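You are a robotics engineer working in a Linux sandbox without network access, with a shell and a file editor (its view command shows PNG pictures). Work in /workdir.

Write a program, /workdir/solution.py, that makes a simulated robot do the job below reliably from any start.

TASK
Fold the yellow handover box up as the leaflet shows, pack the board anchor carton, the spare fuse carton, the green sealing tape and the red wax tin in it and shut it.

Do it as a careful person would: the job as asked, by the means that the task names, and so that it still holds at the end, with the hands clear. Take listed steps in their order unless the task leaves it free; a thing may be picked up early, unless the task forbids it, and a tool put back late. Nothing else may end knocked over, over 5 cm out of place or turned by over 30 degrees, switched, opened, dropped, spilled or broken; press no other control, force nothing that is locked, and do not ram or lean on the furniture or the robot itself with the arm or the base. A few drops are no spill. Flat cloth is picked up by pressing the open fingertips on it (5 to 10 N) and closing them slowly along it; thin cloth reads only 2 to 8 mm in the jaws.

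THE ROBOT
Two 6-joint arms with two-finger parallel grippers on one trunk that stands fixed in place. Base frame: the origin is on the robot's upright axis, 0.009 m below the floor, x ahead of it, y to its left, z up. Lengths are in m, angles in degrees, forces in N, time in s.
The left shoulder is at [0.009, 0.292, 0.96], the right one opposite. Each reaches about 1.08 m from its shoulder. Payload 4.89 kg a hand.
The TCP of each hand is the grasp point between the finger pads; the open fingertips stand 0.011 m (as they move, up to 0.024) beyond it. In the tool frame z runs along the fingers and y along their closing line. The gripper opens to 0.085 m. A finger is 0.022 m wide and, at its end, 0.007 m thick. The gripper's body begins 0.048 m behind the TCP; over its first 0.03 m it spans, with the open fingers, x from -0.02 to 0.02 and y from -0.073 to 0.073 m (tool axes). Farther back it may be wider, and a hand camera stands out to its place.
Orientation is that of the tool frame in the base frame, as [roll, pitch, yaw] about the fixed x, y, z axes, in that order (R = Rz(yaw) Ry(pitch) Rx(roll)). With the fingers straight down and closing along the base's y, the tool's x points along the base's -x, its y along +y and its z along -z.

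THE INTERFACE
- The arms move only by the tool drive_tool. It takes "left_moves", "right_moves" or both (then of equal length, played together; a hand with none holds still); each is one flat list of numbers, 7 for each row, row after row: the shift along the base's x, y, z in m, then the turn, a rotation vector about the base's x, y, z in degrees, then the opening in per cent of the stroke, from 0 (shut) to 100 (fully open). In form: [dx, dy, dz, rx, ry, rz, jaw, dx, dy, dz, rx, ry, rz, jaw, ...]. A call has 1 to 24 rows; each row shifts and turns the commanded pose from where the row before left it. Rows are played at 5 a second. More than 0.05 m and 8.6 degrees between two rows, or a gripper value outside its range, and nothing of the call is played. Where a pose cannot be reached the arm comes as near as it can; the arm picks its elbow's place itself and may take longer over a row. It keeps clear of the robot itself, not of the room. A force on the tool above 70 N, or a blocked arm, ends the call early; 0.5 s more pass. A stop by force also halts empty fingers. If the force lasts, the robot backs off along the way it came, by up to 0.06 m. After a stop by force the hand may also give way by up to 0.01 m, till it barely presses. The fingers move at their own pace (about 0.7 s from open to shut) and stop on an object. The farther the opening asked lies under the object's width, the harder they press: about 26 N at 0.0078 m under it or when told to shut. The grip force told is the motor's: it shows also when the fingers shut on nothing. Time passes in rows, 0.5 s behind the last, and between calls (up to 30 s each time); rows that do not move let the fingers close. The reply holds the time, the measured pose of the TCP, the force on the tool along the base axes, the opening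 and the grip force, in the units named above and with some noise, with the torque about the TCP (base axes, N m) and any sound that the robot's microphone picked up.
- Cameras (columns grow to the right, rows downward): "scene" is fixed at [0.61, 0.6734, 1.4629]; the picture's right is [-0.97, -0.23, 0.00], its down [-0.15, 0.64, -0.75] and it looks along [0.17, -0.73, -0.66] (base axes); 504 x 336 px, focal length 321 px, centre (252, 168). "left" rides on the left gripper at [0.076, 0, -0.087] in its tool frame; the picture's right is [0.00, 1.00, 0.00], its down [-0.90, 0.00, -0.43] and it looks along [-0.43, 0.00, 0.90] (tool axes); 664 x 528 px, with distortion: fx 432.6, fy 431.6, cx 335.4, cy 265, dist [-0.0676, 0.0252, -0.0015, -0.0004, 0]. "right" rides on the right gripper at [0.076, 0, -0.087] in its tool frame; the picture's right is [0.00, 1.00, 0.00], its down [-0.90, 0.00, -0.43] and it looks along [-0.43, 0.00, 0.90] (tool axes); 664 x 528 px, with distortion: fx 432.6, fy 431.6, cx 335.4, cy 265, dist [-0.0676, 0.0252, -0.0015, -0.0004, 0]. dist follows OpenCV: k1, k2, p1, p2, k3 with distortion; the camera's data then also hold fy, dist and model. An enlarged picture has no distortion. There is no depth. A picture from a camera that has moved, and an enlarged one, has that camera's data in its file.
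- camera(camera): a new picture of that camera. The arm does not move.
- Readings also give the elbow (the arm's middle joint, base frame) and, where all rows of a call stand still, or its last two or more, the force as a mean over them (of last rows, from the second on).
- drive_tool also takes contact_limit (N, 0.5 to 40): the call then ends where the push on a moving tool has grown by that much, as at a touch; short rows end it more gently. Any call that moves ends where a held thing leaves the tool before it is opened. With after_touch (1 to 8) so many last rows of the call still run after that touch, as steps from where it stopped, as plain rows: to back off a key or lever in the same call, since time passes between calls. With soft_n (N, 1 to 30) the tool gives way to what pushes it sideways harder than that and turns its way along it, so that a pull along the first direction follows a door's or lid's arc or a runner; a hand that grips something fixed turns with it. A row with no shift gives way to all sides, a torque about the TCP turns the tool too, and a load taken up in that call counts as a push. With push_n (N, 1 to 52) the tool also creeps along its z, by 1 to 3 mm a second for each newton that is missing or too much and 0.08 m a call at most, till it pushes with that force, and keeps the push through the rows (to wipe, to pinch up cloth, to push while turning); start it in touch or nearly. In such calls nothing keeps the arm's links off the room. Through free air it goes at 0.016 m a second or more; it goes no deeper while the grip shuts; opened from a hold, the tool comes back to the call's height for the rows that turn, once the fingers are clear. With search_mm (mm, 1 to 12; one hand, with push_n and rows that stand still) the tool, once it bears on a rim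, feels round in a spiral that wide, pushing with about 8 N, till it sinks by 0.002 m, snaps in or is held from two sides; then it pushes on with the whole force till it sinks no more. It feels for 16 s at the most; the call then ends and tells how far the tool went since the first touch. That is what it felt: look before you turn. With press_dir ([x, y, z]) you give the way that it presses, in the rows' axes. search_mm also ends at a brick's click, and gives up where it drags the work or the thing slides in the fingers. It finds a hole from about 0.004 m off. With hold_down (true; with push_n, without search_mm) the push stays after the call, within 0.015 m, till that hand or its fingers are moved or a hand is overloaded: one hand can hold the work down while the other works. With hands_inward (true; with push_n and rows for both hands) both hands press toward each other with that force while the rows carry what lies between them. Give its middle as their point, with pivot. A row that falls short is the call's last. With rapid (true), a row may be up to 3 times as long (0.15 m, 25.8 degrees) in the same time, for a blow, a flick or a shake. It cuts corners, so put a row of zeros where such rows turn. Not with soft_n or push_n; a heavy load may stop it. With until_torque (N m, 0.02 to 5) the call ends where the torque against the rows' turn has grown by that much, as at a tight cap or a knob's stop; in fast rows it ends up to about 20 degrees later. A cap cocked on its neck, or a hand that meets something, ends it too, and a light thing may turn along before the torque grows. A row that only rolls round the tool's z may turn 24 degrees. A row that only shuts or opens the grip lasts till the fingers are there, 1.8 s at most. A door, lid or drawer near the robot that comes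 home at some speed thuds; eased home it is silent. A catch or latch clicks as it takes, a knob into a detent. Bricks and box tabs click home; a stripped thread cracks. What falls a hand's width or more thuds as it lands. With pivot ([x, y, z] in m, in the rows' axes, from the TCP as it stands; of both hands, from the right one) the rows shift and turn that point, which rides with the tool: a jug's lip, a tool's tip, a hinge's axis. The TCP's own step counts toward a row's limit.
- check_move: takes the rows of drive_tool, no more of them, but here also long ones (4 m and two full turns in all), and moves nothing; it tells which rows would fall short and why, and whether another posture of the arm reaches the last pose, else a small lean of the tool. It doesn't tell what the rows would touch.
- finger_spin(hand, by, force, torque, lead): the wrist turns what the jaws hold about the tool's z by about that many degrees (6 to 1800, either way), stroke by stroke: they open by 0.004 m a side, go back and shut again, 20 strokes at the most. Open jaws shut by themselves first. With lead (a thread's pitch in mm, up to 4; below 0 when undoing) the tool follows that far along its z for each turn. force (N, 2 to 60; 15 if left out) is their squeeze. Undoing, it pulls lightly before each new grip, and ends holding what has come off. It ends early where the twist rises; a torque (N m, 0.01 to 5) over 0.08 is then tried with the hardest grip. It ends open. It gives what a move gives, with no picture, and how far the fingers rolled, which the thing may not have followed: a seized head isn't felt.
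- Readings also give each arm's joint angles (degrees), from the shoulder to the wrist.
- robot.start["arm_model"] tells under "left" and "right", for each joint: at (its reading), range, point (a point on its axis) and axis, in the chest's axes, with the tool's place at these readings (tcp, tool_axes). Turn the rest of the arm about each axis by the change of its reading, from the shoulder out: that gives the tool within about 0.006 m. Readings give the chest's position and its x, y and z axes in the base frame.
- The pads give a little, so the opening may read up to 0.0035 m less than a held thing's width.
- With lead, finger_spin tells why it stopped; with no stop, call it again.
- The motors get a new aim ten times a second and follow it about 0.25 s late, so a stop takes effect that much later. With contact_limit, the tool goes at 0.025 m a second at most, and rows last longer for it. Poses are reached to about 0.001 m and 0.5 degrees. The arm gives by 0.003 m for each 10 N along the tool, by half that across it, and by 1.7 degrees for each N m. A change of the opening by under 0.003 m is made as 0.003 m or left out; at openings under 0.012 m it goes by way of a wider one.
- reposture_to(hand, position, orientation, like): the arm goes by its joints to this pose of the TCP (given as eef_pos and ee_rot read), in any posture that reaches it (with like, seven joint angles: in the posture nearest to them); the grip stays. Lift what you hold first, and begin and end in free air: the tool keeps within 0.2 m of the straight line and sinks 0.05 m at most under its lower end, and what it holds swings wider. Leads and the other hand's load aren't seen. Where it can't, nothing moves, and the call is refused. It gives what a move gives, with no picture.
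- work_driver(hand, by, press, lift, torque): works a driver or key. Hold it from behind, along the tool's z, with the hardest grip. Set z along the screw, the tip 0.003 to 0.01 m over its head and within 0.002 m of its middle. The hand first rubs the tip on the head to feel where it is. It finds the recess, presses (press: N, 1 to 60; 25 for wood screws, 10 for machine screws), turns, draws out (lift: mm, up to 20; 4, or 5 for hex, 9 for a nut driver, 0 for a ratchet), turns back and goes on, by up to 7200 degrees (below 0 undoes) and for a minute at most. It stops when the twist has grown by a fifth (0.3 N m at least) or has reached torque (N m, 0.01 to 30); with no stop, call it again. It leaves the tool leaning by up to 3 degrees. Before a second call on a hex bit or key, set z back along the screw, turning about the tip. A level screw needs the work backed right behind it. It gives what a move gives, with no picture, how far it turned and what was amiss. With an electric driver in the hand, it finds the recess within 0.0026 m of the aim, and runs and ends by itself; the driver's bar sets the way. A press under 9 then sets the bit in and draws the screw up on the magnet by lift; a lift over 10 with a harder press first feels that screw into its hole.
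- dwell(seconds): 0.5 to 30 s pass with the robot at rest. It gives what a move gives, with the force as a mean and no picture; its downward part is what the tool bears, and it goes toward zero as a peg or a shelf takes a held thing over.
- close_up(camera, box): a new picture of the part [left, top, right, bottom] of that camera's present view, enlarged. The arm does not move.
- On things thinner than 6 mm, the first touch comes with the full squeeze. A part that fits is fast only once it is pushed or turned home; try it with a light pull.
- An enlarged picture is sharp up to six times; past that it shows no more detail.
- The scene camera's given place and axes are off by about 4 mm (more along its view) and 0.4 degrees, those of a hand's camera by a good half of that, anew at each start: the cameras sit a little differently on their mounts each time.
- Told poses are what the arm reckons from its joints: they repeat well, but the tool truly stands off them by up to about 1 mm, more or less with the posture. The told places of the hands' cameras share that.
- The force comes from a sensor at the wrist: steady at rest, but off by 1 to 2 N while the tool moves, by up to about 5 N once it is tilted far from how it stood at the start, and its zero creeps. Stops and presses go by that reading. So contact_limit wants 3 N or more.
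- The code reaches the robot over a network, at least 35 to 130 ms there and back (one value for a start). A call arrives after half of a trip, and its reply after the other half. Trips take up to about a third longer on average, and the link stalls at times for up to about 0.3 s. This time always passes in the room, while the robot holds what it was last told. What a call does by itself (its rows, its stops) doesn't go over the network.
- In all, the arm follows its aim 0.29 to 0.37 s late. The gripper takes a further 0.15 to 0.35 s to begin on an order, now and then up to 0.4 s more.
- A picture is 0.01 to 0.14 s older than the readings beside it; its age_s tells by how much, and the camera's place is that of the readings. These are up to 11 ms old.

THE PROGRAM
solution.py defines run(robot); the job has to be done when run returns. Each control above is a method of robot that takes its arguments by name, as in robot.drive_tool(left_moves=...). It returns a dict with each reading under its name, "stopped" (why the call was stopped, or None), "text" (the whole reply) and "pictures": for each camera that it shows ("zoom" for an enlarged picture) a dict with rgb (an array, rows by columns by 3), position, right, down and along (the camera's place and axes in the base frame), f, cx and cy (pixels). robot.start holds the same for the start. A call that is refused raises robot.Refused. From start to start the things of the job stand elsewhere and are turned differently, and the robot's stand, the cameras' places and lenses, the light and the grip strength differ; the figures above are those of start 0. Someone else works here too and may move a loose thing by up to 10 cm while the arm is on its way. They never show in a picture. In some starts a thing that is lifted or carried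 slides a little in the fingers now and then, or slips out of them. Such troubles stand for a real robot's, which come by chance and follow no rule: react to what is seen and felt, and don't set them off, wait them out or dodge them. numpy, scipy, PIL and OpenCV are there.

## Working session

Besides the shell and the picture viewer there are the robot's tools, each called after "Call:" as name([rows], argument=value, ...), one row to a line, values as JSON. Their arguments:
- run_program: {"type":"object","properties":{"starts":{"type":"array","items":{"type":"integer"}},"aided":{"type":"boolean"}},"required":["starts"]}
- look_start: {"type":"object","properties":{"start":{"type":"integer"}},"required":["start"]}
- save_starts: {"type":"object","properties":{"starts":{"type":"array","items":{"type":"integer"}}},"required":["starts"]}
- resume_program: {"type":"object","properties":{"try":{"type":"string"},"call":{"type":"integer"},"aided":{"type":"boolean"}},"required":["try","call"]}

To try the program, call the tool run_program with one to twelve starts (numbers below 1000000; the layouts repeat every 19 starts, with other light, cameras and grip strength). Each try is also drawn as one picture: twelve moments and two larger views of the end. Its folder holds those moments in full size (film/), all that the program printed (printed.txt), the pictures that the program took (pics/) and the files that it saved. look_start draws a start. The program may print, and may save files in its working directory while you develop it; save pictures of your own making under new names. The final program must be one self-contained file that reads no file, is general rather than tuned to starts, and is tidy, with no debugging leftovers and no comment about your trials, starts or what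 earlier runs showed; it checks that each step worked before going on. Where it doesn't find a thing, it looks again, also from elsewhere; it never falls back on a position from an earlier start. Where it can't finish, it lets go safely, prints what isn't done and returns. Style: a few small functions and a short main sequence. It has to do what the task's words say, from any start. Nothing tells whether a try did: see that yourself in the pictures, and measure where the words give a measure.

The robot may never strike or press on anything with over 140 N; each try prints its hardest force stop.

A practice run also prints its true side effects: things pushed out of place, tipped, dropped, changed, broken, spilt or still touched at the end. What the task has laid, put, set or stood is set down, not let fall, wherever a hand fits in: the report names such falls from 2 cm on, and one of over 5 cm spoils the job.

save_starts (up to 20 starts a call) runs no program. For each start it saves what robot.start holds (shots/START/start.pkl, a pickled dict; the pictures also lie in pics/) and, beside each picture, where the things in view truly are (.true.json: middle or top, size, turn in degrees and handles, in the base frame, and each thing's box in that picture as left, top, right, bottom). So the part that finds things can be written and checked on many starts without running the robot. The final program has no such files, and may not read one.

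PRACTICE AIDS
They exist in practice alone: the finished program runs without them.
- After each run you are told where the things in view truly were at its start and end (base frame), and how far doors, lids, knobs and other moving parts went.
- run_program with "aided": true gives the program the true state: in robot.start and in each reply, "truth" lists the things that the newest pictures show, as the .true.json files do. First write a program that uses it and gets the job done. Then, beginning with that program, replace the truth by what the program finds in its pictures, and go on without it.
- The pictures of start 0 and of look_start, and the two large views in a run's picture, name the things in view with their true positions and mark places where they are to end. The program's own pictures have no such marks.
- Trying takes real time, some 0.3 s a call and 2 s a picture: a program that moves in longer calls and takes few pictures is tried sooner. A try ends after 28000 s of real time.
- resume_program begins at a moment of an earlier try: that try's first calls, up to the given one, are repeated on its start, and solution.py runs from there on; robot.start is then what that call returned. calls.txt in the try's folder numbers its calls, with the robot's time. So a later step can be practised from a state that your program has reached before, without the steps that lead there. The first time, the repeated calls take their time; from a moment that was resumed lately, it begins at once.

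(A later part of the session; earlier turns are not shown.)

```bash
cd /workdir && ./sec 050/7 pack 170 | head -120
```

```text
459 wait FL 0.2,0.5,1.2 FR -0.5,0.4,1.0 fw=90 iw=98 lfe=90 llw=98 ls=89 l=40 lf=50 rfe=90 rs=89 wt=81 
460 R 157.2,-372.8,229.5 g85.2/0 F 0.4,0.3,0.2 | -2.0,0.5,0.3 y-0.3 bw=33 lbe=84 rlw=96 
462 ITEM red wax tin True 205,-365,12 err 1.6,-1.6,-0.4 a34
464 R 205.4,-364.9,87.6 g85.2/0 F 0.9,0.4,0.4 | -1.8,0.2,0.3 y-0.3  
466 ITEM red wax tin True 206,-364,12 err 2.1,-0.3,-0.4 a-11
467 R 206.1,-363.7,72.4 g66.0/0 F 0.6,0.7,0.3 | -1.8,0.2,0.3 y-0.3  
468 R 206.2,-363.8,14.3 g66.0/0 F 0.4,0.3,1.2 | -1.8,0.2,0.3 y-0.3  !! row 17 (right hand): touch
469 R 205.9,-363.7,19.1 g66.0/0 F 0.8,0.3,-0.7 | -1.8,0.2,0.3 y-0.3  
470 R 206.6,-363.4,15.8 g50.8/19 F 0.6,0.2,-0.3 | -1.8,0.2,0.3 y-0.3  
472 FIT 0.89 711.1,172.3,737.6 7.0 err 3.0,0.1,-0.3 y-0.0 fw=90/90 wt=88/81 iw=92/98 bw=33/33 l=40/40 lf=48/50 rs=89/89 rlw=97/96 rbe=81 rfe=90/90 ls=89/89 llw=97/98 lbe=
473 R 207.4,-362.8,45.5 g50.8/18 F 1.2,0.7,-1.4 | -3.0,-0.1,0.3 y0.0 wax@204,-362,51 t0 
474 R -41.1,-185.6,45.5 g50.8/19 F 1.8,-0.2,-0.2 | -3.1,-0.0,0.3 y-0.0 wax@-44,-184,51 t0 
475 R -41.7,-150.3,74.1 g50.8/18 F 1.6,0.2,-0.8 | -3.1,-0.0,0.3 y-0.0 wax@-45,-149,80 t0 
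476 R -41.4,43.1,73.5 g50.8/19 F 1.2,-0.6,-0.5 | -3.2,0.1,0.3 y-0.0 rbe=84 wax@-44,43,80 t0 
477 R -40.6,43.3,11.8 g50.8/19 F 1.3,-0.9,0.0 | -3.9,0.3,0.3 y0.2 bw=29 rbe=82 wax@-44,44,18 t0 !! row 18 (right hand): touch
478 R -40.7,43.1,11.4 g50.8/19 F 1.9,-0.9,1.2 | -4.1,0.6,1.0 y0.2  !! row 3 (right hand): touch
479 R -41.3,43.3,11.1 g50.8/19 F 0.6,0.0,0.7 | -4.2,1.0,1.0 y0.2 bw=26 ls=90 rbe=82 !! row 2 (right hand): touch
480 R -41.6,43.3,12.7 g58.4/0 F 0.9,0.7,0.1 | -4.4,1.2,0.3 y-0.1 wax@-45,44,13 t0 
481 R -41.2,42.8,102.3 g58.4/0 F 0.6,-0.5,-0.8 | -4.4,1.3,0.3 y-0.1 l=38 
483 R -79.6,12.7,228.7 g85.2/0 F 0.5,0.0,0.1 | -4.3,1.2,0.3 y0.0  
485 ITEM red wax tin True -42,44,3 err 2.9,-0.6,-0.6 a-84
487 R 151.1,-302.3,228.7 g85.2/0 F 0.6,-0.1,0.2 | -4.4,1.1,0.3 y0.0  
489 ITEM spare fuse carton True 202,-277,12 err 3.2,-0.3,-0.4 a1
491 R 201.8,-276.9,86.7 g85.2/0 F 1.4,-0.4,0.1 | -4.6,1.1,0.3 y0.0  
493 ITEM spare fuse carton True 202,-278,12 err 3.8,-1.0,-0.4 a0
494 R 202.1,-277.0,72.7 g56.4/0 F 0.9,0.4,0.1 | -4.6,1.1,0.3 y0.0  
495 R 202.1,-277.5,14.5 g56.4/0 F 1.1,0.2,1.1 | -4.6,1.1,0.3 y0.0  !! row 17 (right hand): touch
496 R 201.8,-277.4,18.4 g56.4/0 F 1.1,-0.1,-0.3 | -4.6,1.1,0.3 y0.0  
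497 R 202.4,-277.3,15.8 g40.8/23 F 1.1,0.1,0.0 | -4.6,1.1,0.3 y0.0  
499 FIT 0.92 709.8,172.6,737.6 6.8 err 3.3,-0.6,-0.3 y-0.2 fw=90/90 wt=88/81 iw=92/98 bw=24/26 l=40/38 lf=48/50 rs=89/89 rlw=97/96 rbe=81/82 rfe=90/90 ls=89/90 llw=97/98 
500 R 204.4,-277.2,45.7 g41.2/21 F 0.9,1.1,-0.1 | -3.3,0.6,0.3 y0.2 fuse@201,-277,52 t0 
501 R 32.3,-184.6,45.4 g41.2/21 F 0.7,0.0,-0.3 | -3.2,0.7,0.3 y0.0 fuse@29,-183,52 t0 
502 R 32.3,-149.6,73.2 g41.2/20 F 0.8,-0.1,-0.4 | -3.2,0.7,0.3 y0.0 fuse@28,-149,79 t0 
503 R 32.7,43.4,73.7 g41.2/20 F 0.4,0.1,-0.3 | -3.1,0.8,0.3 y0.1 fuse@28,44,80 t0 
504 R 32.0,43.7,6.8 g41.2/21 F 0.8,0.0,1.0 | -3.2,0.7,0.3 y0.0 fuse@28,44,13 t0 !! row 18 (right hand): touch
505 R 31.8,43.7,7.8 g48.0/0 F 0.5,0.3,0.2 | -3.2,0.7,0.3 y0.0  
506 R 32.2,43.8,97.8 g48.0/0 F 0.3,0.2,-0.6 | -3.1,0.8,0.3 y0.1  
508 R -6.8,14.3,229.3 g85.2/0 F 0.8,0.9,0.0 | -3.1,0.7,0.3 y0.2  
510 ITEM spare fuse carton True 31,45,3 err 2.7,1.4,-0.6 a1
512 R 62.5,-378.6,229.4 g85.2/0 F -0.2,0.1,-0.3 | -3.2,0.6,0.3 y0.2  
514 ITEM board anchor carton True 110,-370,12 err 3.5,-0.1,-0.4 a-0
516 R 110.4,-369.9,87.3 g85.2/0 F 0.8,0.1,0.0 | -3.2,0.6,0.3 y0.2  
518 ITEM board anchor carton True 112,-371,12 err 5.0,-0.9,-0.4 a0
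519 R 111.3,-371.0,71.5 g60.4/0 F -0.1,0.0,0.7 | -3.2,0.6,0.3 y0.2  
520 R 111.8,-370.7,14.4 g60.4/0 F 0.3,-0.4,0.7 | -3.2,0.6,0.3 y0.2  !! row 17 (right hand): touch
521 R 111.6,-370.7,18.6 g60.4/0 F 0.8,1.0,-0.7 | -3.2,0.6,0.3 y0.2  
522 R 112.2,-370.7,16.1 g44.8/21 F 0.6,0.7,-0.5 | -3.2,0.6,0.3 y0.2  
524 FIT 0.93 709.9,172.8,737.6 6.8 err 3.2,-0.5,-0.3 y-0.2 fw=90/90 wt=88/81 iw=92/98 bw=24/26 l=39/38 lf=48/50 rs=89/89 rlw=97/96 rbe=81/82 rfe=90/90 ls=89/90 llw=97/98 
525 R 112.1,-370.9,45.6 g44.8/21 F 0.9,0.4,-1.1 | -3.2,0.5,0.3 y0.2 anchor@107,-370,52 t0 
526 R -29.8,-184.9,46.2 g44.8/21 F 0.8,-0.3,-0.5 | -3.2,0.6,0.3 y0.0 anchor@-35,-184,53 t0 
527 R -30.3,-149.4,74.1 g44.8/21 F 0.9,-0.5,-1.2 | -3.2,0.6,0.3 y0.0 anchor@-36,-149,81 t1 
528 R -30.8,-26.3,73.8 g44.8/21 F 1.0,-0.1,-1.0 | -3.2,0.6,0.3 y0.0 anchor@-36,-26,81 t1 
529 R -30.0,-26.7,6.8 g44.8/22 F 1.0,-0.0,-0.3 | -3.2,0.6,0.3 y0.0 anchor@-35,-26,14 t0 !! row 18 (right hand): touch
530 R -30.2,-26.7,7.9 g52.0/0 F 1.1,0.2,-0.3 | -3.2,0.6,0.3 y0.0  
531 R -30.5,-26.9,97.8 g52.0/0 F 0.2,0.3,-0.6 | -3.2,0.6,0.3 y0.0  
533 R -68.6,-54.8,228.8 g84.8/0 F 0.4,0.8,-0.3 | -3.2,0.6,0.3 y0.0  
535 ITEM board anchor carton True -30,-24,3 err 5.4,3.4,-0.6 a0
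537 R 56.6,-299.3,228.5 g84.8/0 F -0.1,0.2,-0.4 | -3.2,0.5,0.3 y0.2  
539 ITEM green sealing tape True 103,-284,12 err 2.4,-0.2,-0.4 a-11
541 R 103.3,-284.6,87.4 g84.8/0 F 0.2,0.5,-0.1 | -3.4,0.5,0.3 y0.2  
543 ITEM green sealing tape True 104,-284,12 err 3.1,0.4,-0.4 a-11
544 R 104.1,-283.8,72.3 g64.0/0 F 0.8,0.2,0.3 | -3.4,0.5,0.3 y0.2  
545 R 104.2,-283.5,14.5 g64.0/0 F 0.6,0.1,0.9 | -3.4,0.5,0.3 y0.2  !! row 17 (right hand): touch
546 R 103.6,-284.1,19.0 g64.0/0 F 0.4,0.5,-0.8 | -3.4,0.5,0.3 y0.2  
547 R 104.4,-284.0,16.1 g48.8/20 F 0.6,0.3,-0.9 | -3.4,0.5,0.3 y0.2  
549 FIT 0.92 709.9,172.7,737.6 6.8 err 3.4,-0.6,-0.3 y-0.2 fw=90/90 wt=88/81 iw=92/98 bw=24/26 l=39/38 lf=48/50 rs=89/89 rlw=97/96 rbe=81/82 rfe=90/90 ls=89/90 llw=97/98 
550 R 104.4,-283.8,45.1 g44.8/0 F 0.9,0.3,-0.8 | -3.4,0.6,0.3 y0.2  !! row 2 (right hand): the held thing left the tool
551 R 104.4,-283.8,45.2 g44.8/0 F 0.3,0.4,-0.6 | -3.4,0.6,0.3 y0.2  
552 R 104.2,-283.7,33.1 g44.8/0 F 1.1,0.6,0.6 | -3.4,0.6,0.3 y0.2  !! row 6 (right hand): touch
553 R 104.2,-283.6,32.9 g44.8/0 F 1.2,-0.1,0.7 | -3.4,0.6,0.3 y0.2  !! row 3 (right hand): touch
554 R 104.2,-283.4,32.9 g44.8/0 F 0.9,0.3,1.2 | -3.4,0.6,0.3 y0.2  !! row 3 (right hand): touch
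555 R 103.8,-283.5,34.8 g56.0/0 F 1.4,0.3,-0.3 | -3.4,0.6,0.3 y0.2  
556 R 104.1,-283.1,124.1 g56.0/0 F 0.6,0.5,-0.1 | -3.4,0.6,0.3 y0.2  
558 R 57.4,-297.1,229.4 g85.2/0 F 0.0,0.4,-0.4 | -3.2,0.6,0.3 y0.2  
560 ITEM green sealing tape True 104,-285,12 err 2.8,-1.3,-0.4 a36
562 R 104.0,-284.8,86.6 g85.2/0 F 0.4,0.3,0.4 | -3.4,0.6,0.3 y0.2  
564 ITEM green sealing tape True 103,-284,12 err 2.2,0.4,-0.4 a-9
565 R 103.3,-283.6,72.0 g64.4/0 F 0.6,0.6,0.3 | -3.4,0.6,0.3 y0.2  
566 R 103.7,-283.3,14.2 g64.4/0 F -0.4,-0.5,0.2 | -3.4,0.6,0.3 y0.2  !! row 17 (right hand): touch
567 R 103.6,-283.4,19.3 g64.4/0 F 0.7,-0.3,-0.5 | -3.4,0.6,0.3 y0.2  
568 R 104.2,-283.1,16.1 g48.4/20 F 0.2,0.1,-0.5 | -3.4,0.6,0.3 y0.2  
570 FIT 0.93 709.9,172.6,737.6 6.8 err 3.3,-0.7,-0.3 y-0.2 fw=90/90 wt=88/81 iw=92/98 bw=24/26 l=39/38 lf=48/50 rs=89/89 rlw=97/96 rbe=81/82 rfe=90/90 ls=89/90 llw=97/98 
571 R 104.0,-282.9,45.7 g48.4/19 F -0.1,0.0,-0.6 | -3.3,0.7,0.3 y0.2 sealing@100,-283,51 t0 
572 R 42.3,-185.0,45.9 g48.4/20 F 0.7,0.3,-0.8 | -3.2,0.7,0.3 y0.1 sealing@39,-183,51 t1 
573 R 42.7,-150.4,73.4 g48.4/19 F 0.6,-0.2,-0.1 | -3.2,0.7,0.3 y0.1 sealing@39,-149,79 t1 
574 R 42.8,-25.4,73.5 g48.4/20 F 0.8,-0.1,0.2 | -3.2,0.8,0.3 y0.1 sealing@39,-24,79 t1 
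575 R 42.5,-24.9,7.1 g48.4/19 F 0.5,0.1,0.6 | -3.2,0.8,0.3 y0.1 sealing@39,-24,13 t0 !! row 18 (right hand): touch
576 R 42.8,-25.1,8.8 g56.8/0 F 0.4,0.5,-0.2 | -3.2,0.8,0.3 y0.1  
577 R 42.7,-25.2,99.2 g56.8/0 F 1.0,0.4,0.0 | -3.2,0.8,0.3 y0.1  
579 R 2.1,-50.6,228.7 g85.2/0 F 1.2,0.5,0.0 | -3.2,0.7,0.3 y0.1  
581 ITEM green sealing tape True 43,-22,3 err 4.5,2.8,-0.6 a-83
== checkpoint pack 582 t=1055
```

```bash
cd /workdir && cat dev/core.py dev/see.py
```

```text
"""Folds the handover box as its leaflet shows, packs the four spares and shuts the lid.

Lengths are in millimetres and angles in degrees. The work frame rides on the box: it starts on the
table under the middle of the box's floor, with x away from the robot, y toward the lid and z up.
"""
import re
from contextlib import suppress
from typing import NamedTuple

import cv2
import numpy as np
from scipy.ndimage import map_coordinates
from scipy.optimize import least_squares
from scipy.spatial.transform import Rotation

X, Y, Z = np.eye(3)
HANDS = ("left", "right")
OTHER = {"left": "right", "right": "left"}
SHOULDER = {"left": np.array([60.0, 420, 960]), "right": np.array([60.0, -420, 960])}
FIRST_GUESS = {"x": 750.0, "y": 0.0, "z": 745.0, "yaw": 0.0}

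CARD = 2.8
HALF_X, HALF_Y, EAR_Y, WING_X = 91.5, 96.5, 93.2, 87.0
WALL, WALL_TOP, LID, FLAP = 53.2, 6.7, 183.0, 43.3
FRONT_X = -18.0
FRONT_HINGE = np.array([FRONT_X, -HALF_Y, CARD / 2])
BACK_HINGE = np.array([0, HALF_Y, CARD / 2])
SIDES = {1: "far", -1: "near"}
ENDS = {1: "back", -1: "front"}


class Failed(Exception):
    pass


# ---------------------------------------------------------------- moving

def unit(v):
    return np.asarray(v, float) / np.linalg.norm(v)


def sin(deg):
    return np.sin(np.radians(deg))


def cos(deg):
    return np.cos(np.radians(deg))


def turn(axis, deg):
    return Rotation.from_rotvec(unit(axis) * deg, degrees=True).as_matrix()


def pointing(camera_side, lean_to=X, lean=0.0, aside=0.0):
    """Tool axes: fingers down, the wrist leaning by aside toward the camera's side, then by lean toward lean_to."""
    x = unit(camera_side)
    return turn(np.cross(Z, lean_to), lean) @ turn(np.cross(Z, x), aside) @ np.column_stack([x, np.cross(-Z, x), -Z])


def finger_length(gap):
    return np.interp(gap, [0, 8, 21, 32, 43, 54, 64, 75, 85], [24.3, 24.6, 24.3, 23.6, 22.4, 20.6, 18.3, 15.1, 11.3])


def pose(point, axes, gap=0.0, finger=None):
    """Way point that puts the fingertips' middle, or the pad edge of the finger on that side, at point."""
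    tcp = np.asarray(point, float) - finger_length(gap) * axes[:, 2]
    if finger is not None:
        tcp = tcp - np.sign(axes[:, 1] @ finger) * axes[:, 1] * gap / 2
    return tcp, axes, gap


def frame(figures):
    return np.array([figures["x"], figures["y"], figures["z"]]), turn(Z, figures["yaw"])


class Rig:
    """The two hands, driven in the work frame, and what is known of the box, the table and the cameras' mounts."""

    def __init__(self, robot):
        self.robot = robot
        self.known = dict(FIRST_GUESS)
        self.table_edge, self.leaflet, self.items = None, None, {}
        self.reading = robot.dwell(seconds=0.5)
        self.aim = {hand: self.measured(hand) for hand in HANDS}
        self.heard = ""

    def local(self, point):
        origin, axes = frame(self.known)
        return (point - origin) @ axes

    def world(self, point):
        origin, axes = frame(self.known)
        return origin + point @ axes.T

    def measured(self, hand):
        axes = Rotation.from_euler("xyz", self.reading[hand + "_ee_rot"], degrees=True).as_matrix()
        return np.array(self.reading[hand + "_eef_pos"]) * 1000, axes, min(85, self.gap(hand))

    def gap(self, hand):
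        return self.reading[hand + "_opening"] * 1000

    def force(self, hand):
        return self.reading[hand + "_contact_force"] @ frame(self.known)[1]

    def standing(self, hand, by=(0, 0, 0)):
        """The way point where the hand really is, shifted."""
        tcp, axes, gap = self.measured(hand)
        return self.local(tcp) + by, frame(self.known)[1].T @ axes, gap

    def shifted(self, hand, by=(0, 0, 0), gap=None):
        """The way point that the hand was last sent to, shifted."""
        tcp, axes, old_gap = self.aim[hand]
        return self.local(tcp) + by, frame(self.known)[1].T @ axes, old_gap if gap is None else gap

    def tip(self, hand, finger=None):
        tcp, axes, gap = self.standing(hand)
        return tcp - pose((0, 0, 0), axes, gap, finger)[0]

    def aim_here(self, hand):
        self.aim[hand] = (*self.measured(hand)[:2], self.aim[hand][2])

    def note(self, reading):
        self.reading = reading
        self.heard += " ".join(re.findall(r"heard: (.*)", reading["text"]))

    def wait(self, seconds):
        self.note(self.robot.dwell(seconds=seconds))

    def resting_force(self, hand, seconds=0.5):
        self.wait(seconds)
        return self.force(hand)

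    def steps(self, hand, goals, step):
        """Cuts the way from the hand's last aim through the goals into steps that one row can make."""
        steps = [self.aim[hand]]
        for p1, r1, g1 in goals:
            p0, r0, g0 = steps[-1]
            spin = Rotation.from_matrix(r1 @ r0.T)
            n = int(max(np.linalg.norm(p1 - p0) / step, np.degrees(spin.magnitude()) / 8)) + 1
            steps += [(p0 + (p1 - p0) * i / n, Rotation.from_rotvec(spin.as_rotvec() * i / n).as_matrix() @ r0,
                       g0 + (g1 - g0) * i / n) for i in range(1, n + 1)]
        return steps

    def play(self, hand, steps, options):
        rows = [[*(p1 - p0) / 1000, *Rotation.from_matrix(r1 @ r0.T).as_rotvec(degrees=True), np.clip(gap / 0.85, 0, 100)]
                for (p0, r0, _), (p1, r1, gap) in zip(steps, steps[1:])]
        self.note(self.robot.drive_tool(**{hand + "_moves": np.ravel(rows).tolist()}, **options))
        self.aim[hand] = steps[-1]
        short = re.findall(r"short by ([\d.]+) m and ([\d.]+) deg", self.reading["text"])
        for each in HANDS if self.reading["stopped"] else [hand] if short else []:
            self.aim_here(each)
        if any(float(way) > 0.015 or float(angle) > 10 for way, angle in short):
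            raise Failed(f"the {hand} hand does not reach")

    def move(self, hand, *path, step=30, **options):
        """Drives through the way points; False if a touch that was asked for ended the move early."""
        goals = [(self.world(tcp), frame(self.known)[1] @ axes, gap) for tcp, axes, gap in path]
        while goals:
            steps = self.steps(hand, goals, step)
            self.play(hand, steps[:25], options)
            goals = steps[25:]
            if self.reading["stopped"]:
                if "contact_limit" in options:
                    return False
                gave_way = re.search(r"row (\d+).*left the tool", self.reading["text"])
                if not gave_way:
                    raise Failed(f"the {hand} hand was stopped")
                goals = steps[int(gave_way[1]):]
        return True

    def travel(self, hand, goal):
        """From free air to the goal, first up and last down, the camera passing on the robot's side."""
        self.wait(0.5)
        self.aim_here(hand)
        start = self.shifted(hand)
        height = min(max(start[0][2], goal[0][2]), 125)
        path = [(np.append(tcp[:2], max(tcp[2], height)), axes, gap) for tcp, axes, gap in (start, goal)]
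        headings = [np.degrees(np.arctan2(-axes[1, 0], -axes[0, 0])) for _, axes, _ in path]
        if abs(headings[1] - headings[0]) > 120:
            path.insert(1, ((path[0][0] + path[1][0]) / 2, pointing(turn(Z, np.mean(headings)) @ -X), goal[2]))
        self.move(hand, *path, goal)

    def set_gap(self, hand, gap):
        """Moves only the fingers; a hand that opens first gives up any strain."""
        tcp, axes, _ = self.standing(hand) if gap > self.aim[hand][2] else self.shifted(hand)
        self.move(hand, (tcp, axes, self.aim[hand][2]), *[(tcp, axes, gap)] * 3)

# ---------------------------------------------------------------- seeing

def prism(outline, height):
    """Points along the lower and the upper rim of a flat solid."""
    corners = np.array(outline, float)
    edges = zip(corners, np.roll(corners, -1, axis=0))
    rim = np.vstack([np.linspace(a, b, int(np.linalg.norm(b - a) / 7) + 1, endpoint=False) for a, b in edges])
    return np.vstack([np.insert(rim, 2, z, axis=1) for z in (0, height)])


def band(start, end, half, end_half=None):
    return [(-half, start), (half, start), (end_half or half, end), (-(end_half or half), end)]


def blank_panels():
    """For each panel of the flat blank: the panel it hangs on, the way to its hinge, and its rims."""
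    panels = {"floor": (None, X, band(-96.5, 96.5, 91.5)),
              "front": ("floor", -96.5 * Y, band(-96.5, -149.6, 92.5)),
              "wall top": ("front", -149.6 * Y, band(-149.6, -156.3, 88)),
              "inner wall": ("wall top", -156.3 * Y, band(-156.3, -207, 88, 85)),
              "back": ("floor", 96.5 * Y, band(96.5, 149.7, 92)),
              "lid": ("back", 149.7 * Y, band(149.7, 332.7, 87)),
              "flap": ("lid", 332.7 * Y, band(332.7, 376, 82, 70))}
    side = np.array([(91.5, -93.2), (143.5, -93.2), (143.5, 93.2), (91.5, 93.2)])
    ear = np.array([(94, 93.2), (141.5, 93.2), (141.5, 134), (131.5, 152.5), (94, 152.5)])
    wing = np.array([(87, 157), (95, 158), (103, 164), (113, 175), (123, 190), (130, 207), (130, 307), (87, 325)])
    for s, where in SIDES.items():
        panels[f"{where} side"] = ("floor", s * HALF_X * X, side * (s, 1))
        panels[f"{where} wing"] = ("lid", s * WING_X * X, wing * (s, 1))
        for e, end in ENDS.items():
            panels[f"{where} {end} ear"] = (f"{where} side", e * EAR_Y * Y, ear * (s, e))
    return {name: (parent, hinge, prism(outline, CARD)) for name, (parent, hinge, outline) in panels.items()}


PANELS = blank_panels()


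def box_shape(figures):
    """The rims of all panels in the robot's frame, for the box's place and the angles of its creases."""
    frames, solids = {None: frame(figures)}, []
    for name, (parent, hinge, rims) in PANELS.items():
        origin, axes = frames[parent]
        if figures.get(name):
            bent = axes @ turn((hinge[1], -hinge[0], 0), figures[name])
            origin, axes = origin + (axes - bent) @ (hinge + CARD / 2 * Z), bent
        frames[name] = origin, axes
        solids.append(origin + rims @ axes.T)
    return solids


def grid(way, cell):
    steps = np.arange(-way, way + cell / 2, cell)
    return np.stack(np.meshgrid(steps, steps, 0), axis=-1)[:, :, 0]


def sample(image, pixels, outside=0.0):
    return map_coordinates(image, [pixels[..., 1], pixels[..., 0]], output=float, order=1, cval=outside)


def cleaned(mask, specks, holes):
    for change, size in ((cv2.MORPH_OPEN, specks), (cv2.MORPH_CLOSE, holes)):
        mask = cv2.morphologyEx(np.uint8(mask), change, cv2.getStructuringElement(cv2.MORPH_ELLIPSE, (size, size)))
    return mask


class View:
    """One picture, with the way from each pixel to the edge of the thing sought, at first the yellow card."""

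    def __init__(self, camera, picture):
        self.camera, self.picture = camera, picture
        self.rgb = cv2.GaussianBlur(np.asarray(picture["rgb"], np.float32), (3, 3), 0.6)
        red, green, blue = self.rgb.transpose(2, 0, 1)
        self.yellow = (np.minimum(red, green) - blue) / (np.maximum(red, green) + 8)
        row, column = np.indices(red.shape) / np.reshape(red.shape, (2, 1, 1))
        self.fingers = np.uint8((camera in HANDS) & (row > 0.57) & (abs(column - 0.5) > 0.18))
        arms = (self.yellow < 0.05) | (self.yellow < 0.35) & (self.rgb.max(axis=2) < 60)
        self.seek(cleaned(self.yellow > 0.35, 3, 9), cleaned(arms, 7, 5))

    def seek(self, mask, hidden=0):
        self.mask, self.hidden = mask, cv2.dilate(self.fingers | hidden, np.ones((7, 7), np.uint8))
        way = cv2.distanceTransform(1 - mask, cv2.DIST_L2, 5) - cv2.distanceTransform(mask, cv2.DIST_L2, 5)
        self.way_to_edge = cv2.GaussianBlur(way + mask - 0.5, (5, 5), 1.0)

    def eye(self, figures):
        """The camera's place and axes, with the error of its mount taken out."""
        axes = np.column_stack([unit(self.picture[k]) for k in ("right", "down", "along")])
        error = [figures.get((self.camera, i), 0.0) for i in range(6)]
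        place = 1000 * np.asarray(self.picture["position"]) + axes @ error[:3]
        return place, axes @ Rotation.from_rotvec(error[3:], degrees=True).as_matrix()

    def pixels(self, figures, points):
        place, axes = self.eye(figures)
        seen = (points - place) @ axes
        u, v = (seen[..., i] / np.maximum(seen[..., 2], 1) for i in (0, 1))
        k1, k2, p1, p2, k3 = self.picture.get("dist", np.zeros(5))
        r = np.minimum(u * u + v * v, 1.5)
        scale = 1 + k1 * r + k2 * r ** 2 + k3 * r ** 3 + 2 * p1 * v + 2 * p2 * u
        column = self.picture["cx"] + self.picture["f"] * (u * scale + p2 * r)
        row = self.picture["cy"] + self.picture.get("fy", self.picture["f"]) * (v * scale + p1 * r)
        return np.stack([column, row], axis=-1) - 0.5

    def misses(self, figures, solids):
        return sample(self.way_to_edge, self.pixels(figures, np.vstack(solids)))

    def on_outline(self, figures, solids):
        """Which rim points make up the solids' outline, as far as this picture shows it."""
        rims = [self.pixels(figures, solid) for solid in solids]
        covered = np.zeros_like(self.mask)
        for rim in rims:
            cv2.fillConvexPoly(covered, cv2.convexHull(np.clip(rim, -3000, 3000).round().astype(np.int32)), 1)
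        inside = cv2.erode(cv2.dilate(covered, np.ones((5, 5), np.uint8)), np.ones((7, 7), np.uint8))
        return sample(inside | self.hidden, np.vstack(rims), outside=1) < 0.7


def take_view(rig, camera):
    rig.wait(0.5)
    return View(camera, rig.robot.camera(camera=camera)["pictures"][camera])


def fit(figures, shape, views, spreads):
    """Adjusts the figures named in spreads to lay the shape's outline on the edges seen; gives the share that fits."""
    def misses(change):
        figures.update(zip(spreads, start + change * spread))
        solids = shape(figures)
        return np.concatenate([view.misses(figures, solids) for view in views])

    start, spread = np.array([(figures.get(name, 0.0), spreads[name]) for name in spreads]).T
    change = np.zeros(len(spreads))
    for gate in (30, 20, 12, 7, 4, 3):
        outline = np.concatenate([view.on_outline(figures, shape(figures)) for view in views])
        near = outline & (abs(misses(change)) < gate)
        change = least_squares(lambda c: np.append(misses(c)[near] / gate, c / 3), change, loss="soft_l1", f_scale=0.3,
                               max_nfev=12).x
        close = abs(misses(change)) < 2.5
    return (outline & close).sum() / max(outline.sum(), 1)


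def search(figures, views, way, angle):
    """Moves the box's place, by up to that way and angle, to where its panels cover the most yellow."""
    shifts = grid(way, 10).reshape(-1, 3)
    found = []
    for yaw in figures["yaw"] + np.arange(-angle, angle + 1, 5):
        solids = box_shape({**figures, "yaw": yaw})
        points = np.vstack([0.9 * solid + 0.1 * solid.mean(axis=0) for solid in solids])[::5] + shifts[:, None]
        cover = sum(sample(np.maximum(view.mask, 0.6 * view.hidden), view.pixels(figures, points), 0.6) for view in views)
        score = cover.mean(axis=1)
        found.append((score.max(), yaw, *shifts[score.argmax()]))
    _, yaw, dx, dy, _ = max(found)
    figures.update(x=figures["x"] + dx, y=figures["y"] + dy, yaw=yaw)


def outlines_in(mask):
    return cv2.findContours(mask, cv2.RETR_EXTERNAL, cv2.CHAIN_APPROX_SIMPLE)[0]


def patches(view, figures, middle, way, cell):
    """The outlines of what is sought in a view, laid on the level plane through middle; the largest first."""
    flat = cleaned(sample(view.mask, view.pixels(figures, middle + grid(way, cell))) > 0.5, 1, 5)
    cv2.drawContours(flat, outlines_in(flat), -1, 1, cv2.FILLED)
    outlines = [np.float32(outline[:, 0] * cell - way + middle[:2]) for outline in outlines_in(cleaned(flat, 5, 17))]
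    return sorted(outlines, key=cv2.contourArea, reverse=True)


def spot_blank(figures, view):
    """Finds the flat blank in one picture, knowing nothing of its place."""
    outlines = patches(view, figures, frame(figures)[0], 900, 2.5)
    if not outlines:
        return False
    x, y = cv2.minAreaRect(outlines[0])[0]
    figures.update(x=x, y=y - 85)
    search(figures, [view], 150, 55)
    return fit(figures, box_shape, [view], {"x": 20, "y": 20, "z": 10, "yaw": 5}) > 0.7
```

```bash
cd /workdir && cat dev/plan.py dev/items.py dev/hold.py dev/fold.py
```

```text
# ---------------------------------------------------------------- finding the box and making room

def spare_reach(rig, hand, way_point):
    """How much farther the arm could stretch at this way point."""
    tcp, axes, _ = way_point
    wrist = rig.world(tcp - 242 * axes[:, 2]) - SHOULDER[hand]
    fingers = frame(rig.known)[1] @ axes[:, 2]
    way = np.maximum(np.linalg.norm(wrist[..., :2], axis=-1), 150)
    tilt = np.arctan2(wrist[..., :2] @ fingers[:2] / way, -fingers[2])
    return 812 - np.hypot(np.sqrt(way ** 2 - 134 ** 2) - 100 * np.cos(tilt), wrist[..., 2] - 100 * np.sin(tilt))


def toward_shoulder(rig, hand, point):
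    return unit((rig.local(SHOULDER[hand]) - point) * (1, 1, 0))


def hover(rig, hand, tcp, axes):
    """Takes the open hand to a place in the air, or as near to it as the arm gets without folding up or stretching out."""
    tcp = np.array(tcp, float)
    tcp += max(340 - rig.world(tcp - 242 * axes[:, 2])[0], 0) * frame(rig.known)[1][0]
    while spare_reach(rig, hand, (tcp, axes, 85)) < 20:
        tcp += 5 * toward_shoulder(rig, hand, tcp)
    rig.travel(hand, (tcp, axes, 85))


def stand_by(rig, hand, back=0):
    """Takes the hand out of the other's way, to where its camera sees the box."""
    if hand == "right":
        hover(rig, hand, (-70 - back, -210 - back, 240 + back), pointing(-X, -Y, 15))
    elif rig.known.get("back", 0) > 15:
        hover(rig, hand, (-225, 200 + back, 310 + back), pointing(-X, -X, 25))
    else:
        hover(rig, hand, (-70 - back, 260 + back, 240 + back), pointing(-X, Y, 15))


def fit_box(rig, views, *creases):
    """Follows the box's place and the named creases; False if the pictures show something else."""
    spreads = {"x": 10, "y": 10, "yaw": 3, **dict.fromkeys(creases, 5)}
    guesses = [{}] + [{name: rig.known[name] + change} for change in (-12, 12, -26, 26) for name in creases]
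    best, best_share = None, 0.75
    for way, guess in [(0, guess) for guess in guesses] + [(140, {})]:
        figures = {**rig.known, **guess}
        search(figures, views, way, way / 4)
        share = fit(figures, box_shape, views, spreads)
        if share > best_share:
            best, best_share = figures, share
        if share > 0.88:
            break
    rig.known = best or rig.known
    return best is not None


def looks_right(rig, *creases):
    for back in (0, 60):
        for hand in HANDS:
            stand_by(rig, hand, back)
        if fit_box(rig, [take_view(rig, hand) for hand in HANDS], *creases):
            return True
    return False


def look(rig, *creases):
    if not looks_right(rig, *creases):
        raise Failed("the box does not look as it should")


def view_blank(rig):
    """Looks at the blank from all round, which gives its place and also how the hands' cameras sit."""
    views = []
    stand_by(rig, "left")
    for hand, stations in (("right", ((-60, -140, -Y), (-60, 0, Y))), ("left", ((0, 60, -Y), (60, 60, -X), (-60, 200, Y)))):
        for x, y, camera_side in stations:
            hover(rig, hand, (x, y, 260), pointing(camera_side))
            views.append(take_view(rig, hand))
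        stand_by(rig, hand)
        views.append(take_view(rig, hand))
    spreads = {"x": 15, "y": 15, "yaw": 3, **{(hand, i): 4 if i < 3 else 0.3 for hand in HANDS for i in range(6)}}
    if fit(rig.known, box_shape, views, {"z": 15, **spreads}) > 0.85 and feel_table(rig):
        fit(rig.known, box_shape, views, spreads)
        return views


def feel_table(rig):
    touched = touch_card(rig, "left", (-30, 40), pointing(-X)) is not None
    if touched:
        rig.known["z"] += rig.tip("left")[2] - CARD
    let_go(rig, "left")
    stand_by(rig, "left")
    return touched


def table_border(rig, views, side):
    """Points on the straight line where the bare table ends on that side of the blank, and the way off it."""
    spots = rig.world(grid(600, 4))
    seen = np.array([1 - sample(view.fingers, view.pixels(rig.known, spots), 1) for view in views])
    wood = np.array([sample(np.minimum(view.yellow, 0.2), view.pixels(rig.known, spots)) for view in views])
    wood = np.where(seen.any(axis=0), (wood * seen).sum(axis=0) / (seen.sum(axis=0) + 1e-9), np.nan)
    angle, way, along = np.meshgrid(np.arange(-45, 46), np.arange(100, 420, 4), np.arange(-400, 400, 10), indexing="ij")
    out = side * np.stack([cos(angle), sin(angle), 0 * angle], axis=-1)
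    lines = out * way[..., None] + np.cross(Z, out) * along[..., None]
    inner, outer = (sample(wood, (lines + step * out + 600) / 4, np.nan) for step in (-6, 6))
    contrast = np.nan_to_num(inner - outer)
    best = np.unravel_index(contrast.sum(axis=2).argmax(), contrast.shape[:2])
    marked = np.convolve(contrast[best], np.ones(5), "same")
    return rig.world(lines[best][marked >= 0.4 * marked.max()]), frame(rig.known)[1] @ -out[best][0]


def survey(rig):
    """find the box and the spares"""
    for camera in ("scene", "scene", "left", "right", "scene"):
        views = spot_blank(rig.known, take_view(rig, camera)) and view_blank(rig)
        if views:
            rig.table_edge, rig.leaflet = table_border(rig, views, -1), table_border(rig, views, 1)[0]
            return find_items(rig, ITEMS)
        rig.known = dict(FIRST_GUESS)
        for hand in HANDS:
            stand_by(rig, hand, 70)
    raise Failed("the flat box is not to be seen")

# ---------------------------------------------------------------- finding the spares

class Item(NamedTuple):
    name: str
    length: float
    width: float
    hue: float | None
    colour_height: float
    berth: tuple


ITEMS = (Item("red wax tin", 52, 52, 352, 17, (-42, 43)),
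         Item("spare fuse carton", 68, 42, None, 10, (32, 43)),
         Item("board anchor carton", 75, 46, 225, 10, (-30, -27)),
         Item("green sealing tape", 50, 50, 130, 10, (43, -25)))
BOARD = 12


def colour_mask(view, item):
    def tinted(tint):
        return (abs((hue - tint + 180) % 360 - 180) < (18 if tint > 300 else 35)) & (value * (saturation - 0.2) > 10)

    hue, saturation, value = cv2.cvtColor(view.rgb, cv2.COLOR_RGB2HSV).transpose(2, 0, 1)
    if item.hue is None:
        others = cleaned(sum(tinted(each.hue) for each in ITEMS if each.hue), 5, 1)
        mask = (value < 0.6 * np.median(value)) & (value * (saturation - 0.15) < 9) & (cv2.dilate(others, np.ones((9, 9))) == 0)
    else:
        mask = tinted(item.hue)
    return np.uint8(mask & (view.fingers == 0))


def spot_item(rig, view, item):
    """Notes the foot and the long axis of the item, if the view shows it whole."""
    view.seek(colour_mask(view, item))
    foot = rig.items[item.name][0][2] if item.name in rig.items else rig.known["z"] + BOARD
    found = []
    for outline in patches(view, rig.known, np.append(view.eye(rig.known)[0][:2], foot + item.colour_height), 450, 1.5):
        (x, y), sizes, angle = cv2.minAreaRect(outline)
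        misfit = abs(max(sizes) - item.length - 3) + abs(min(sizes) - item.width - 3)
        if misfit < 22 and off_table_edge(rig, np.array([x, y, 0])) > 0:
            found.append((misfit, x, y, angle + 90 * (sizes[1] > sizes[0])))
    if found:
        _, x, y, angle = min(found)
        rig.items[item.name] = np.array([x, y, foot]), turn(Z, angle) @ X
    return bool(found)


def off_table_edge(rig, point):
    edge, inward = rig.table_edge
    return (point - edge[0]) @ inward


def find_items(rig, items):
    """Looks where the items were last seen, then along the table and into the box, till all are found."""
    inward = rig.table_edge[1]
    start = rig.world(0 * Z) - off_table_edge(rig, rig.world(0 * Z)) * inward
    spots = [rig.items[item.name][0] for item in items if item.name in rig.items]
    spots += [start + deep * inward + aside * np.cross(inward, Z) for aside in (420, 250, 600) for deep in (240, 130, 350)]
    for spot in [*spots, rig.world(0 * Z)]:
        side = toward_shoulder(rig, "right", rig.local(spot))
        hover(rig, "right", rig.local(spot) * (1, 1, 0) + 50 * side + 240 * Z, pointing(side, side, 10))
        view = take_view(rig, "right")
        items = [item for item in items if not spot_item(rig, view, item)]
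        if not items:
            return
    raise Failed(f"the {items[0].name} is not to be seen")

# ---------------------------------------------------------------- holding and sliding the box

def touch_card(rig, hand, point, axes, gap=0):
    """Sets the fingertips on the flat card at point; gives the force of the free hand, or None if they land elsewhere."""
    spot = np.array([*point, CARD])
    rig.travel(hand, pose(spot + 70 * Z, axes, gap))
    if rig.move(hand, pose(spot + 14 * Z, axes, gap), step=5, contact_limit=6):
        free = rig.force(hand)
        if not rig.move(hand, pose(spot - 8 * Z, axes, gap), step=2, contact_limit=4):
            return free


def bear_down(rig, hand, free, force):
    for share in (0.4, 0.8, 1, 1):
        excess = rig.force(hand) - free - share * force * Z
        rig.move(hand, rig.shifted(hand, excess * (0.3, 0.3, 0.5)), step=4)
    rig.move(hand, *[rig.shifted(hand)] * 3, push_n=force, press_dir=[0, 0, -1], hold_down=True)


def let_go(rig, hand):
    tcp, axes, _ = rig.standing(hand, 3 * Z)
    rig.move(hand, (tcp, axes, rig.aim[hand][2]), step=8)
    rig.move(hand, rig.shifted(hand, 30 * Z - 80 * axes[:, 2]))


def hold_down(rig, hand, point, axes, force=42):
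    """Pins the card to the table at point, and has the other hand see that the box lies as thought."""
    for attempt in range(3):
        free = touch_card(rig, hand, point, axes)
        if free is not None:
            bear_down(rig, hand, free, force)
            if fit_box(rig, [take_view(rig, OTHER[hand])]) and np.linalg.norm(rig.tip(hand)[:2] - point) < 8:
                return
        let_go(rig, hand)
        look(rig)
    raise Failed("the box could not be held down")


def best_shift(rig, tasks, supported, footprint):
    """The shortest slide after which each task is in some hand's reach and the box lies on the table, clear of all else."""
    shifts = grid(260, 5).reshape(-1, 3)
    margins = [np.max([spare_reach(rig, hand, (tcp + shifts, axes, gap)) for hand in hands], axis=0)
               for hands, (tcp, axes, gap) in tasks]
    margins += [off_table_edge(rig, rig.world(shifts + (*point, 0))) for point in supported]
    things = [(point, 20) for point in rig.leaflet] + [(foot, 68) for foot, _ in rig.items.values()]
    for point, radius in things:
        for start, end, half in footprint:
            outside = abs(rig.local(point) - shifts - (start + end) / 2 * Y)[:, :2] - (half, (end - start) / 2)
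            margins.append(np.linalg.norm(outside.clip(0), axis=1) + outside.max(axis=1).clip(None, 0) - radius)
    worst = np.min(margins, axis=0)
    if worst[len(shifts) // 2] > min(worst.max() - 4, 10):
        return 0 * Z
    return shifts[np.argmax(np.minimum(worst, 25) - 0.05 * np.linalg.norm(shifts, axis=1))]


def slide_box(rig, *needs):
    """Draws the box over the table under a fingertip, till it lies as best_shift wants it."""
    for attempt in range(4):
        look(rig)
        shift = best_shift(rig, *needs)
        if np.linalg.norm(shift) < 8:
            return
        stand_by(rig, "right", max(-shift[1], 0))
        if touch_card(rig, "left", (0, 20), pointing(-X, -X, 12)) is not None:
            rig.move("left", rig.shifted("left", -7 * Z), step=3)
            rig.move("left", rig.shifted("left", shift), step=12)
            rig.known["x"], rig.known["y"], _ = rig.world(rig.tip("left") - 20 * Y)
        let_go(rig, "left")
    look(rig)

# ---------------------------------------------------------------- folding

def swing(hinge, out, radius, angle, behind=0.0):
    """The point of a panel that is folded up by angle about its hinge; behind is the way off its outer side."""
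    return hinge + radius * (cos(angle) * out + sin(angle) * Z) + behind * (sin(angle) * out - cos(angle) * Z)


def expect(rig, low, high, *creases):
    for name in creases:
        if not low < rig.known[name] < high:
            raise Failed(f"the {name} stands at {rig.known[name]:.0f} degrees")


def pry_up(rig, hand, axes, hinge, out, width, to):
    """Lifts a flat panel by pressing one pad against its edge and going along that edge's arc; False if it slips off."""
    def at(radius, up, angle=0):
        return pose(swing(hinge, out, radius, angle) + (up - CARD / 2) * Z, axes, 85, out)

    def pressure(angle):
        return (rig.force(hand) - free) @ swing(0, out, 1, angle)

    at_table_edge = -10 < off_table_edge(rig, rig.world(hinge + width * out)) < 20
    skim = 11 * abs(axes[2, 0]) + (0.5 if at_table_edge else -2.5)
    rig.travel(hand, at(width + 11, 70))
    rig.move(hand, at(width + 11, 8))
    free = rig.resting_force(hand)
    rig.move(hand, at(width + 11, skim), step=3)
    for radius in width - np.arange(0, 13, 3):
        rig.move(hand, at(radius, skim), step=3)
        if pressure(0) > 6.5:
            break
    radius, level = (rig.tip(hand, out) - hinge) @ out - 5.5, rig.tip(hand, out)[2]
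    rig.move(hand, at(radius, level - 2))
    angles = 0, 6, *np.linspace(19, to, 5)
    for start, end in zip(angles, angles[1:]):
        rig.move(hand, *[at(radius, level, angle) for angle in np.linspace(start, end, 4)[1:]], step=width / 40)
        radius = max(radius - np.clip((12 * cos(end) ** 2 - pressure(end)) / 3, -2, 2), width - 18)
    loaded = rig.resting_force(hand, 2)
    rig.move(hand, at(width + 12, 0, to), step=4)
    return np.linalg.norm(loaded - rig.resting_force(hand)) > 1.7


def bend_over(rig, hand, axes, hinge, out, width, to):
    """Pushes a half raised panel over to that angle and lets it spring back slowly; False if it was not felt."""
    def at(angle):
        if angle < 95:
            point = swing(hinge, out, width, angle, CARD / 2) + 12 * axes[:, 2]
        else:
            point = swing(hinge, out, width - 12, angle, CARD / 2)
        return pose(point, axes, 85, out)

    outside = hinge + (width + 8) * out
    rig.move(hand, pose(outside + width * Z, axes, 85, out), pose(outside + 4 * Z, axes, 85, out))
    free = rig.resting_force(hand)
    rig.move(hand, *[at(a) for a in np.linspace(20, to, 20)], step=12)
    felt = np.linalg.norm(rig.resting_force(hand, 4) - free) > 1.7
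    rig.move(hand, *[at(a) for a in np.linspace(to, 45, 12)], pose(outside + 75 * Z, axes, 85, out))
    return felt


def fold_panel(rig, camera_side, hinge, out, width, to):
    """After each slip the hand leans farther over, so that it can work nearer to the hand that holds."""
    hinge = np.array([*hinge, CARD / 2])
    for aside in (0, 0, 4, 8, 12, 12, 8, 4, 0, 8, 12, 12):
        if (pry_up(rig, "left", pointing(camera_side, out, 7, aside), hinge - 2 * aside * camera_side, out, width, 52)
                and bend_over(rig, "left", pointing(camera_side, out, 6), hinge, out, width, to)):
            return
    raise Failed("a panel could not be folded")


def fold_ear(rig, hand, side, end):
    """Grips an ear and turns it round its hinge, with the side wall leaning out so that the ear clears the floor."""
    def at(angle, gap=0, lean=7, away=(0, 0, 0)):
        along = cos(angle) * end * Y - sin(angle) * side * X
        point = turn(side * Y, lean) @ (40 * along + 26 * Z) + (side * HALF_X, end * EAR_Y, CARD / 2)
        return *pose(point + away, pointing(side * along, side * X, lean))[:2], gap

    beside = 24 * side * X
    for attempt in range(2):
        rig.travel(hand, at(0, 85, 0, beside - 10 * Z))
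        rig.move(hand, at(0, 30, 4, beside / 3), at(0, 8), at(0), at(0), at(0), step=5)
        if holds_card(rig, hand):
            rig.move(hand, *[at(a) for a in np.linspace(0, 140, 20)])
            rig.wait(4)
            rig.move(hand, *[at(a) for a in np.linspace(140, 82, 9)], at(82, lean=1))
        held = holds_card(rig, hand)
        rig.set_gap(hand, 25)
        rig.move(hand, rig.shifted(hand, 60 * Z))
        if held:
            rig.known.update({f"{SIDES[side]} {ENDS[end]} ear": 81, f"{SIDES[side]} side": 89})
            return
    raise Failed("an ear could not be held")


def take_end(rig, hand, hinge, out, length, lifts, aside):
    """Lifts the free end of a flat run of panels till it stays off the table, slips a finger under it and grips it."""
    def scoop(angle, beyond=0, gap=85, axes=pointing(-X, out, 30)):
        return pose(swing(bend, out, radius + beyond, angle) - swing(0, out, 22, 60), axes, gap, out)

    bend, radius = hinge + 38 * out, length - 38
    low, gripping = np.degrees(np.arcsin(22 / radius)), pointing(-X, out, 30, aside)
    for attempt in range(6):
        lifted = [pry_up(rig, hand, pointing(-X, out, 6), bend, out, radius, lift) for lift in lifts]
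        if lifted[-1] or attempt:
            rig.move(hand, *[scoop(a, 25) for a in np.linspace(lifts[-1], low, 4)])
            rig.move(hand, *[scoop(a) for a in np.linspace(low, 60, 8)], step=12)
            rig.move(hand, *[scoop(60, 0, gap, gripping) for gap in (60, 30, 0, 0, 0, 0, 0)], step=4)
            if holds_card(rig, hand):
                return
            rig.set_gap(hand, 40)
    raise Failed("the end of the card could not be gripped")


def holds_card(rig, hand):
    return 1 < rig.gap(hand) < 9


def place_blank(rig):
    """bring the blank within reach"""
    def upright(x, y):
        return pose((x, y, 60), pointing(-X))

    tasks = [(["left"], upright(133, 45)), (["left"], upright(128, 133)), (HANDS, upright(128, -133)),
             (["right"], upright(FRONT_X, -125)), (["right"], grip_inner_wall(82, 40, 0))]
    slide_box(rig, tasks, [(-70, -75), (-70, 75), (-20, -185)], [(-152, 310, 143), (-215, 376, 85)])


def raise_sides(rig):
    """raise the sides"""
    hold_down(rig, "right", (0, -50), pointing(-X, -Y, 40))
    for side, where in SIDES.items():
        fold_panel(rig, Y, (side * HALF_X, 45), side * X, 52, 176)
        rig.known.update({f"{where} side": 93, f"{where} back ear": -43, f"{where} front ear": -43})
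    stand_by(rig, "left")
    if not fit_box(rig, [take_view(rig, "left")], *[name for name in PANELS if rig.known.get(name)]):
        raise Failed("the sides do not stand")
    expect(rig, 70, 115, "far side", "near side")


def turn_ears_in(rig):
    """turn the ears in"""
    for side in SIDES:
        fold_ear(rig, "left", side, 1)
    let_go(rig, "right")
    look(rig)
    hand = max(HANDS, key=lambda each: spare_reach(rig, each, pose((128, -133, 60), pointing(-X))))
    if hand == "left":
        hold_down(rig, "right", (-20, -185), pointing(-X, -Y, 30), 25)
    else:
        hold_down(rig, "left", (0, 50), pointing(-X, Y, 40))
    for side in SIDES:
        fold_ear(rig, hand, side, -1)
    stand_by(rig, hand)
    let_go(rig, OTHER[hand])
    look(rig)
```

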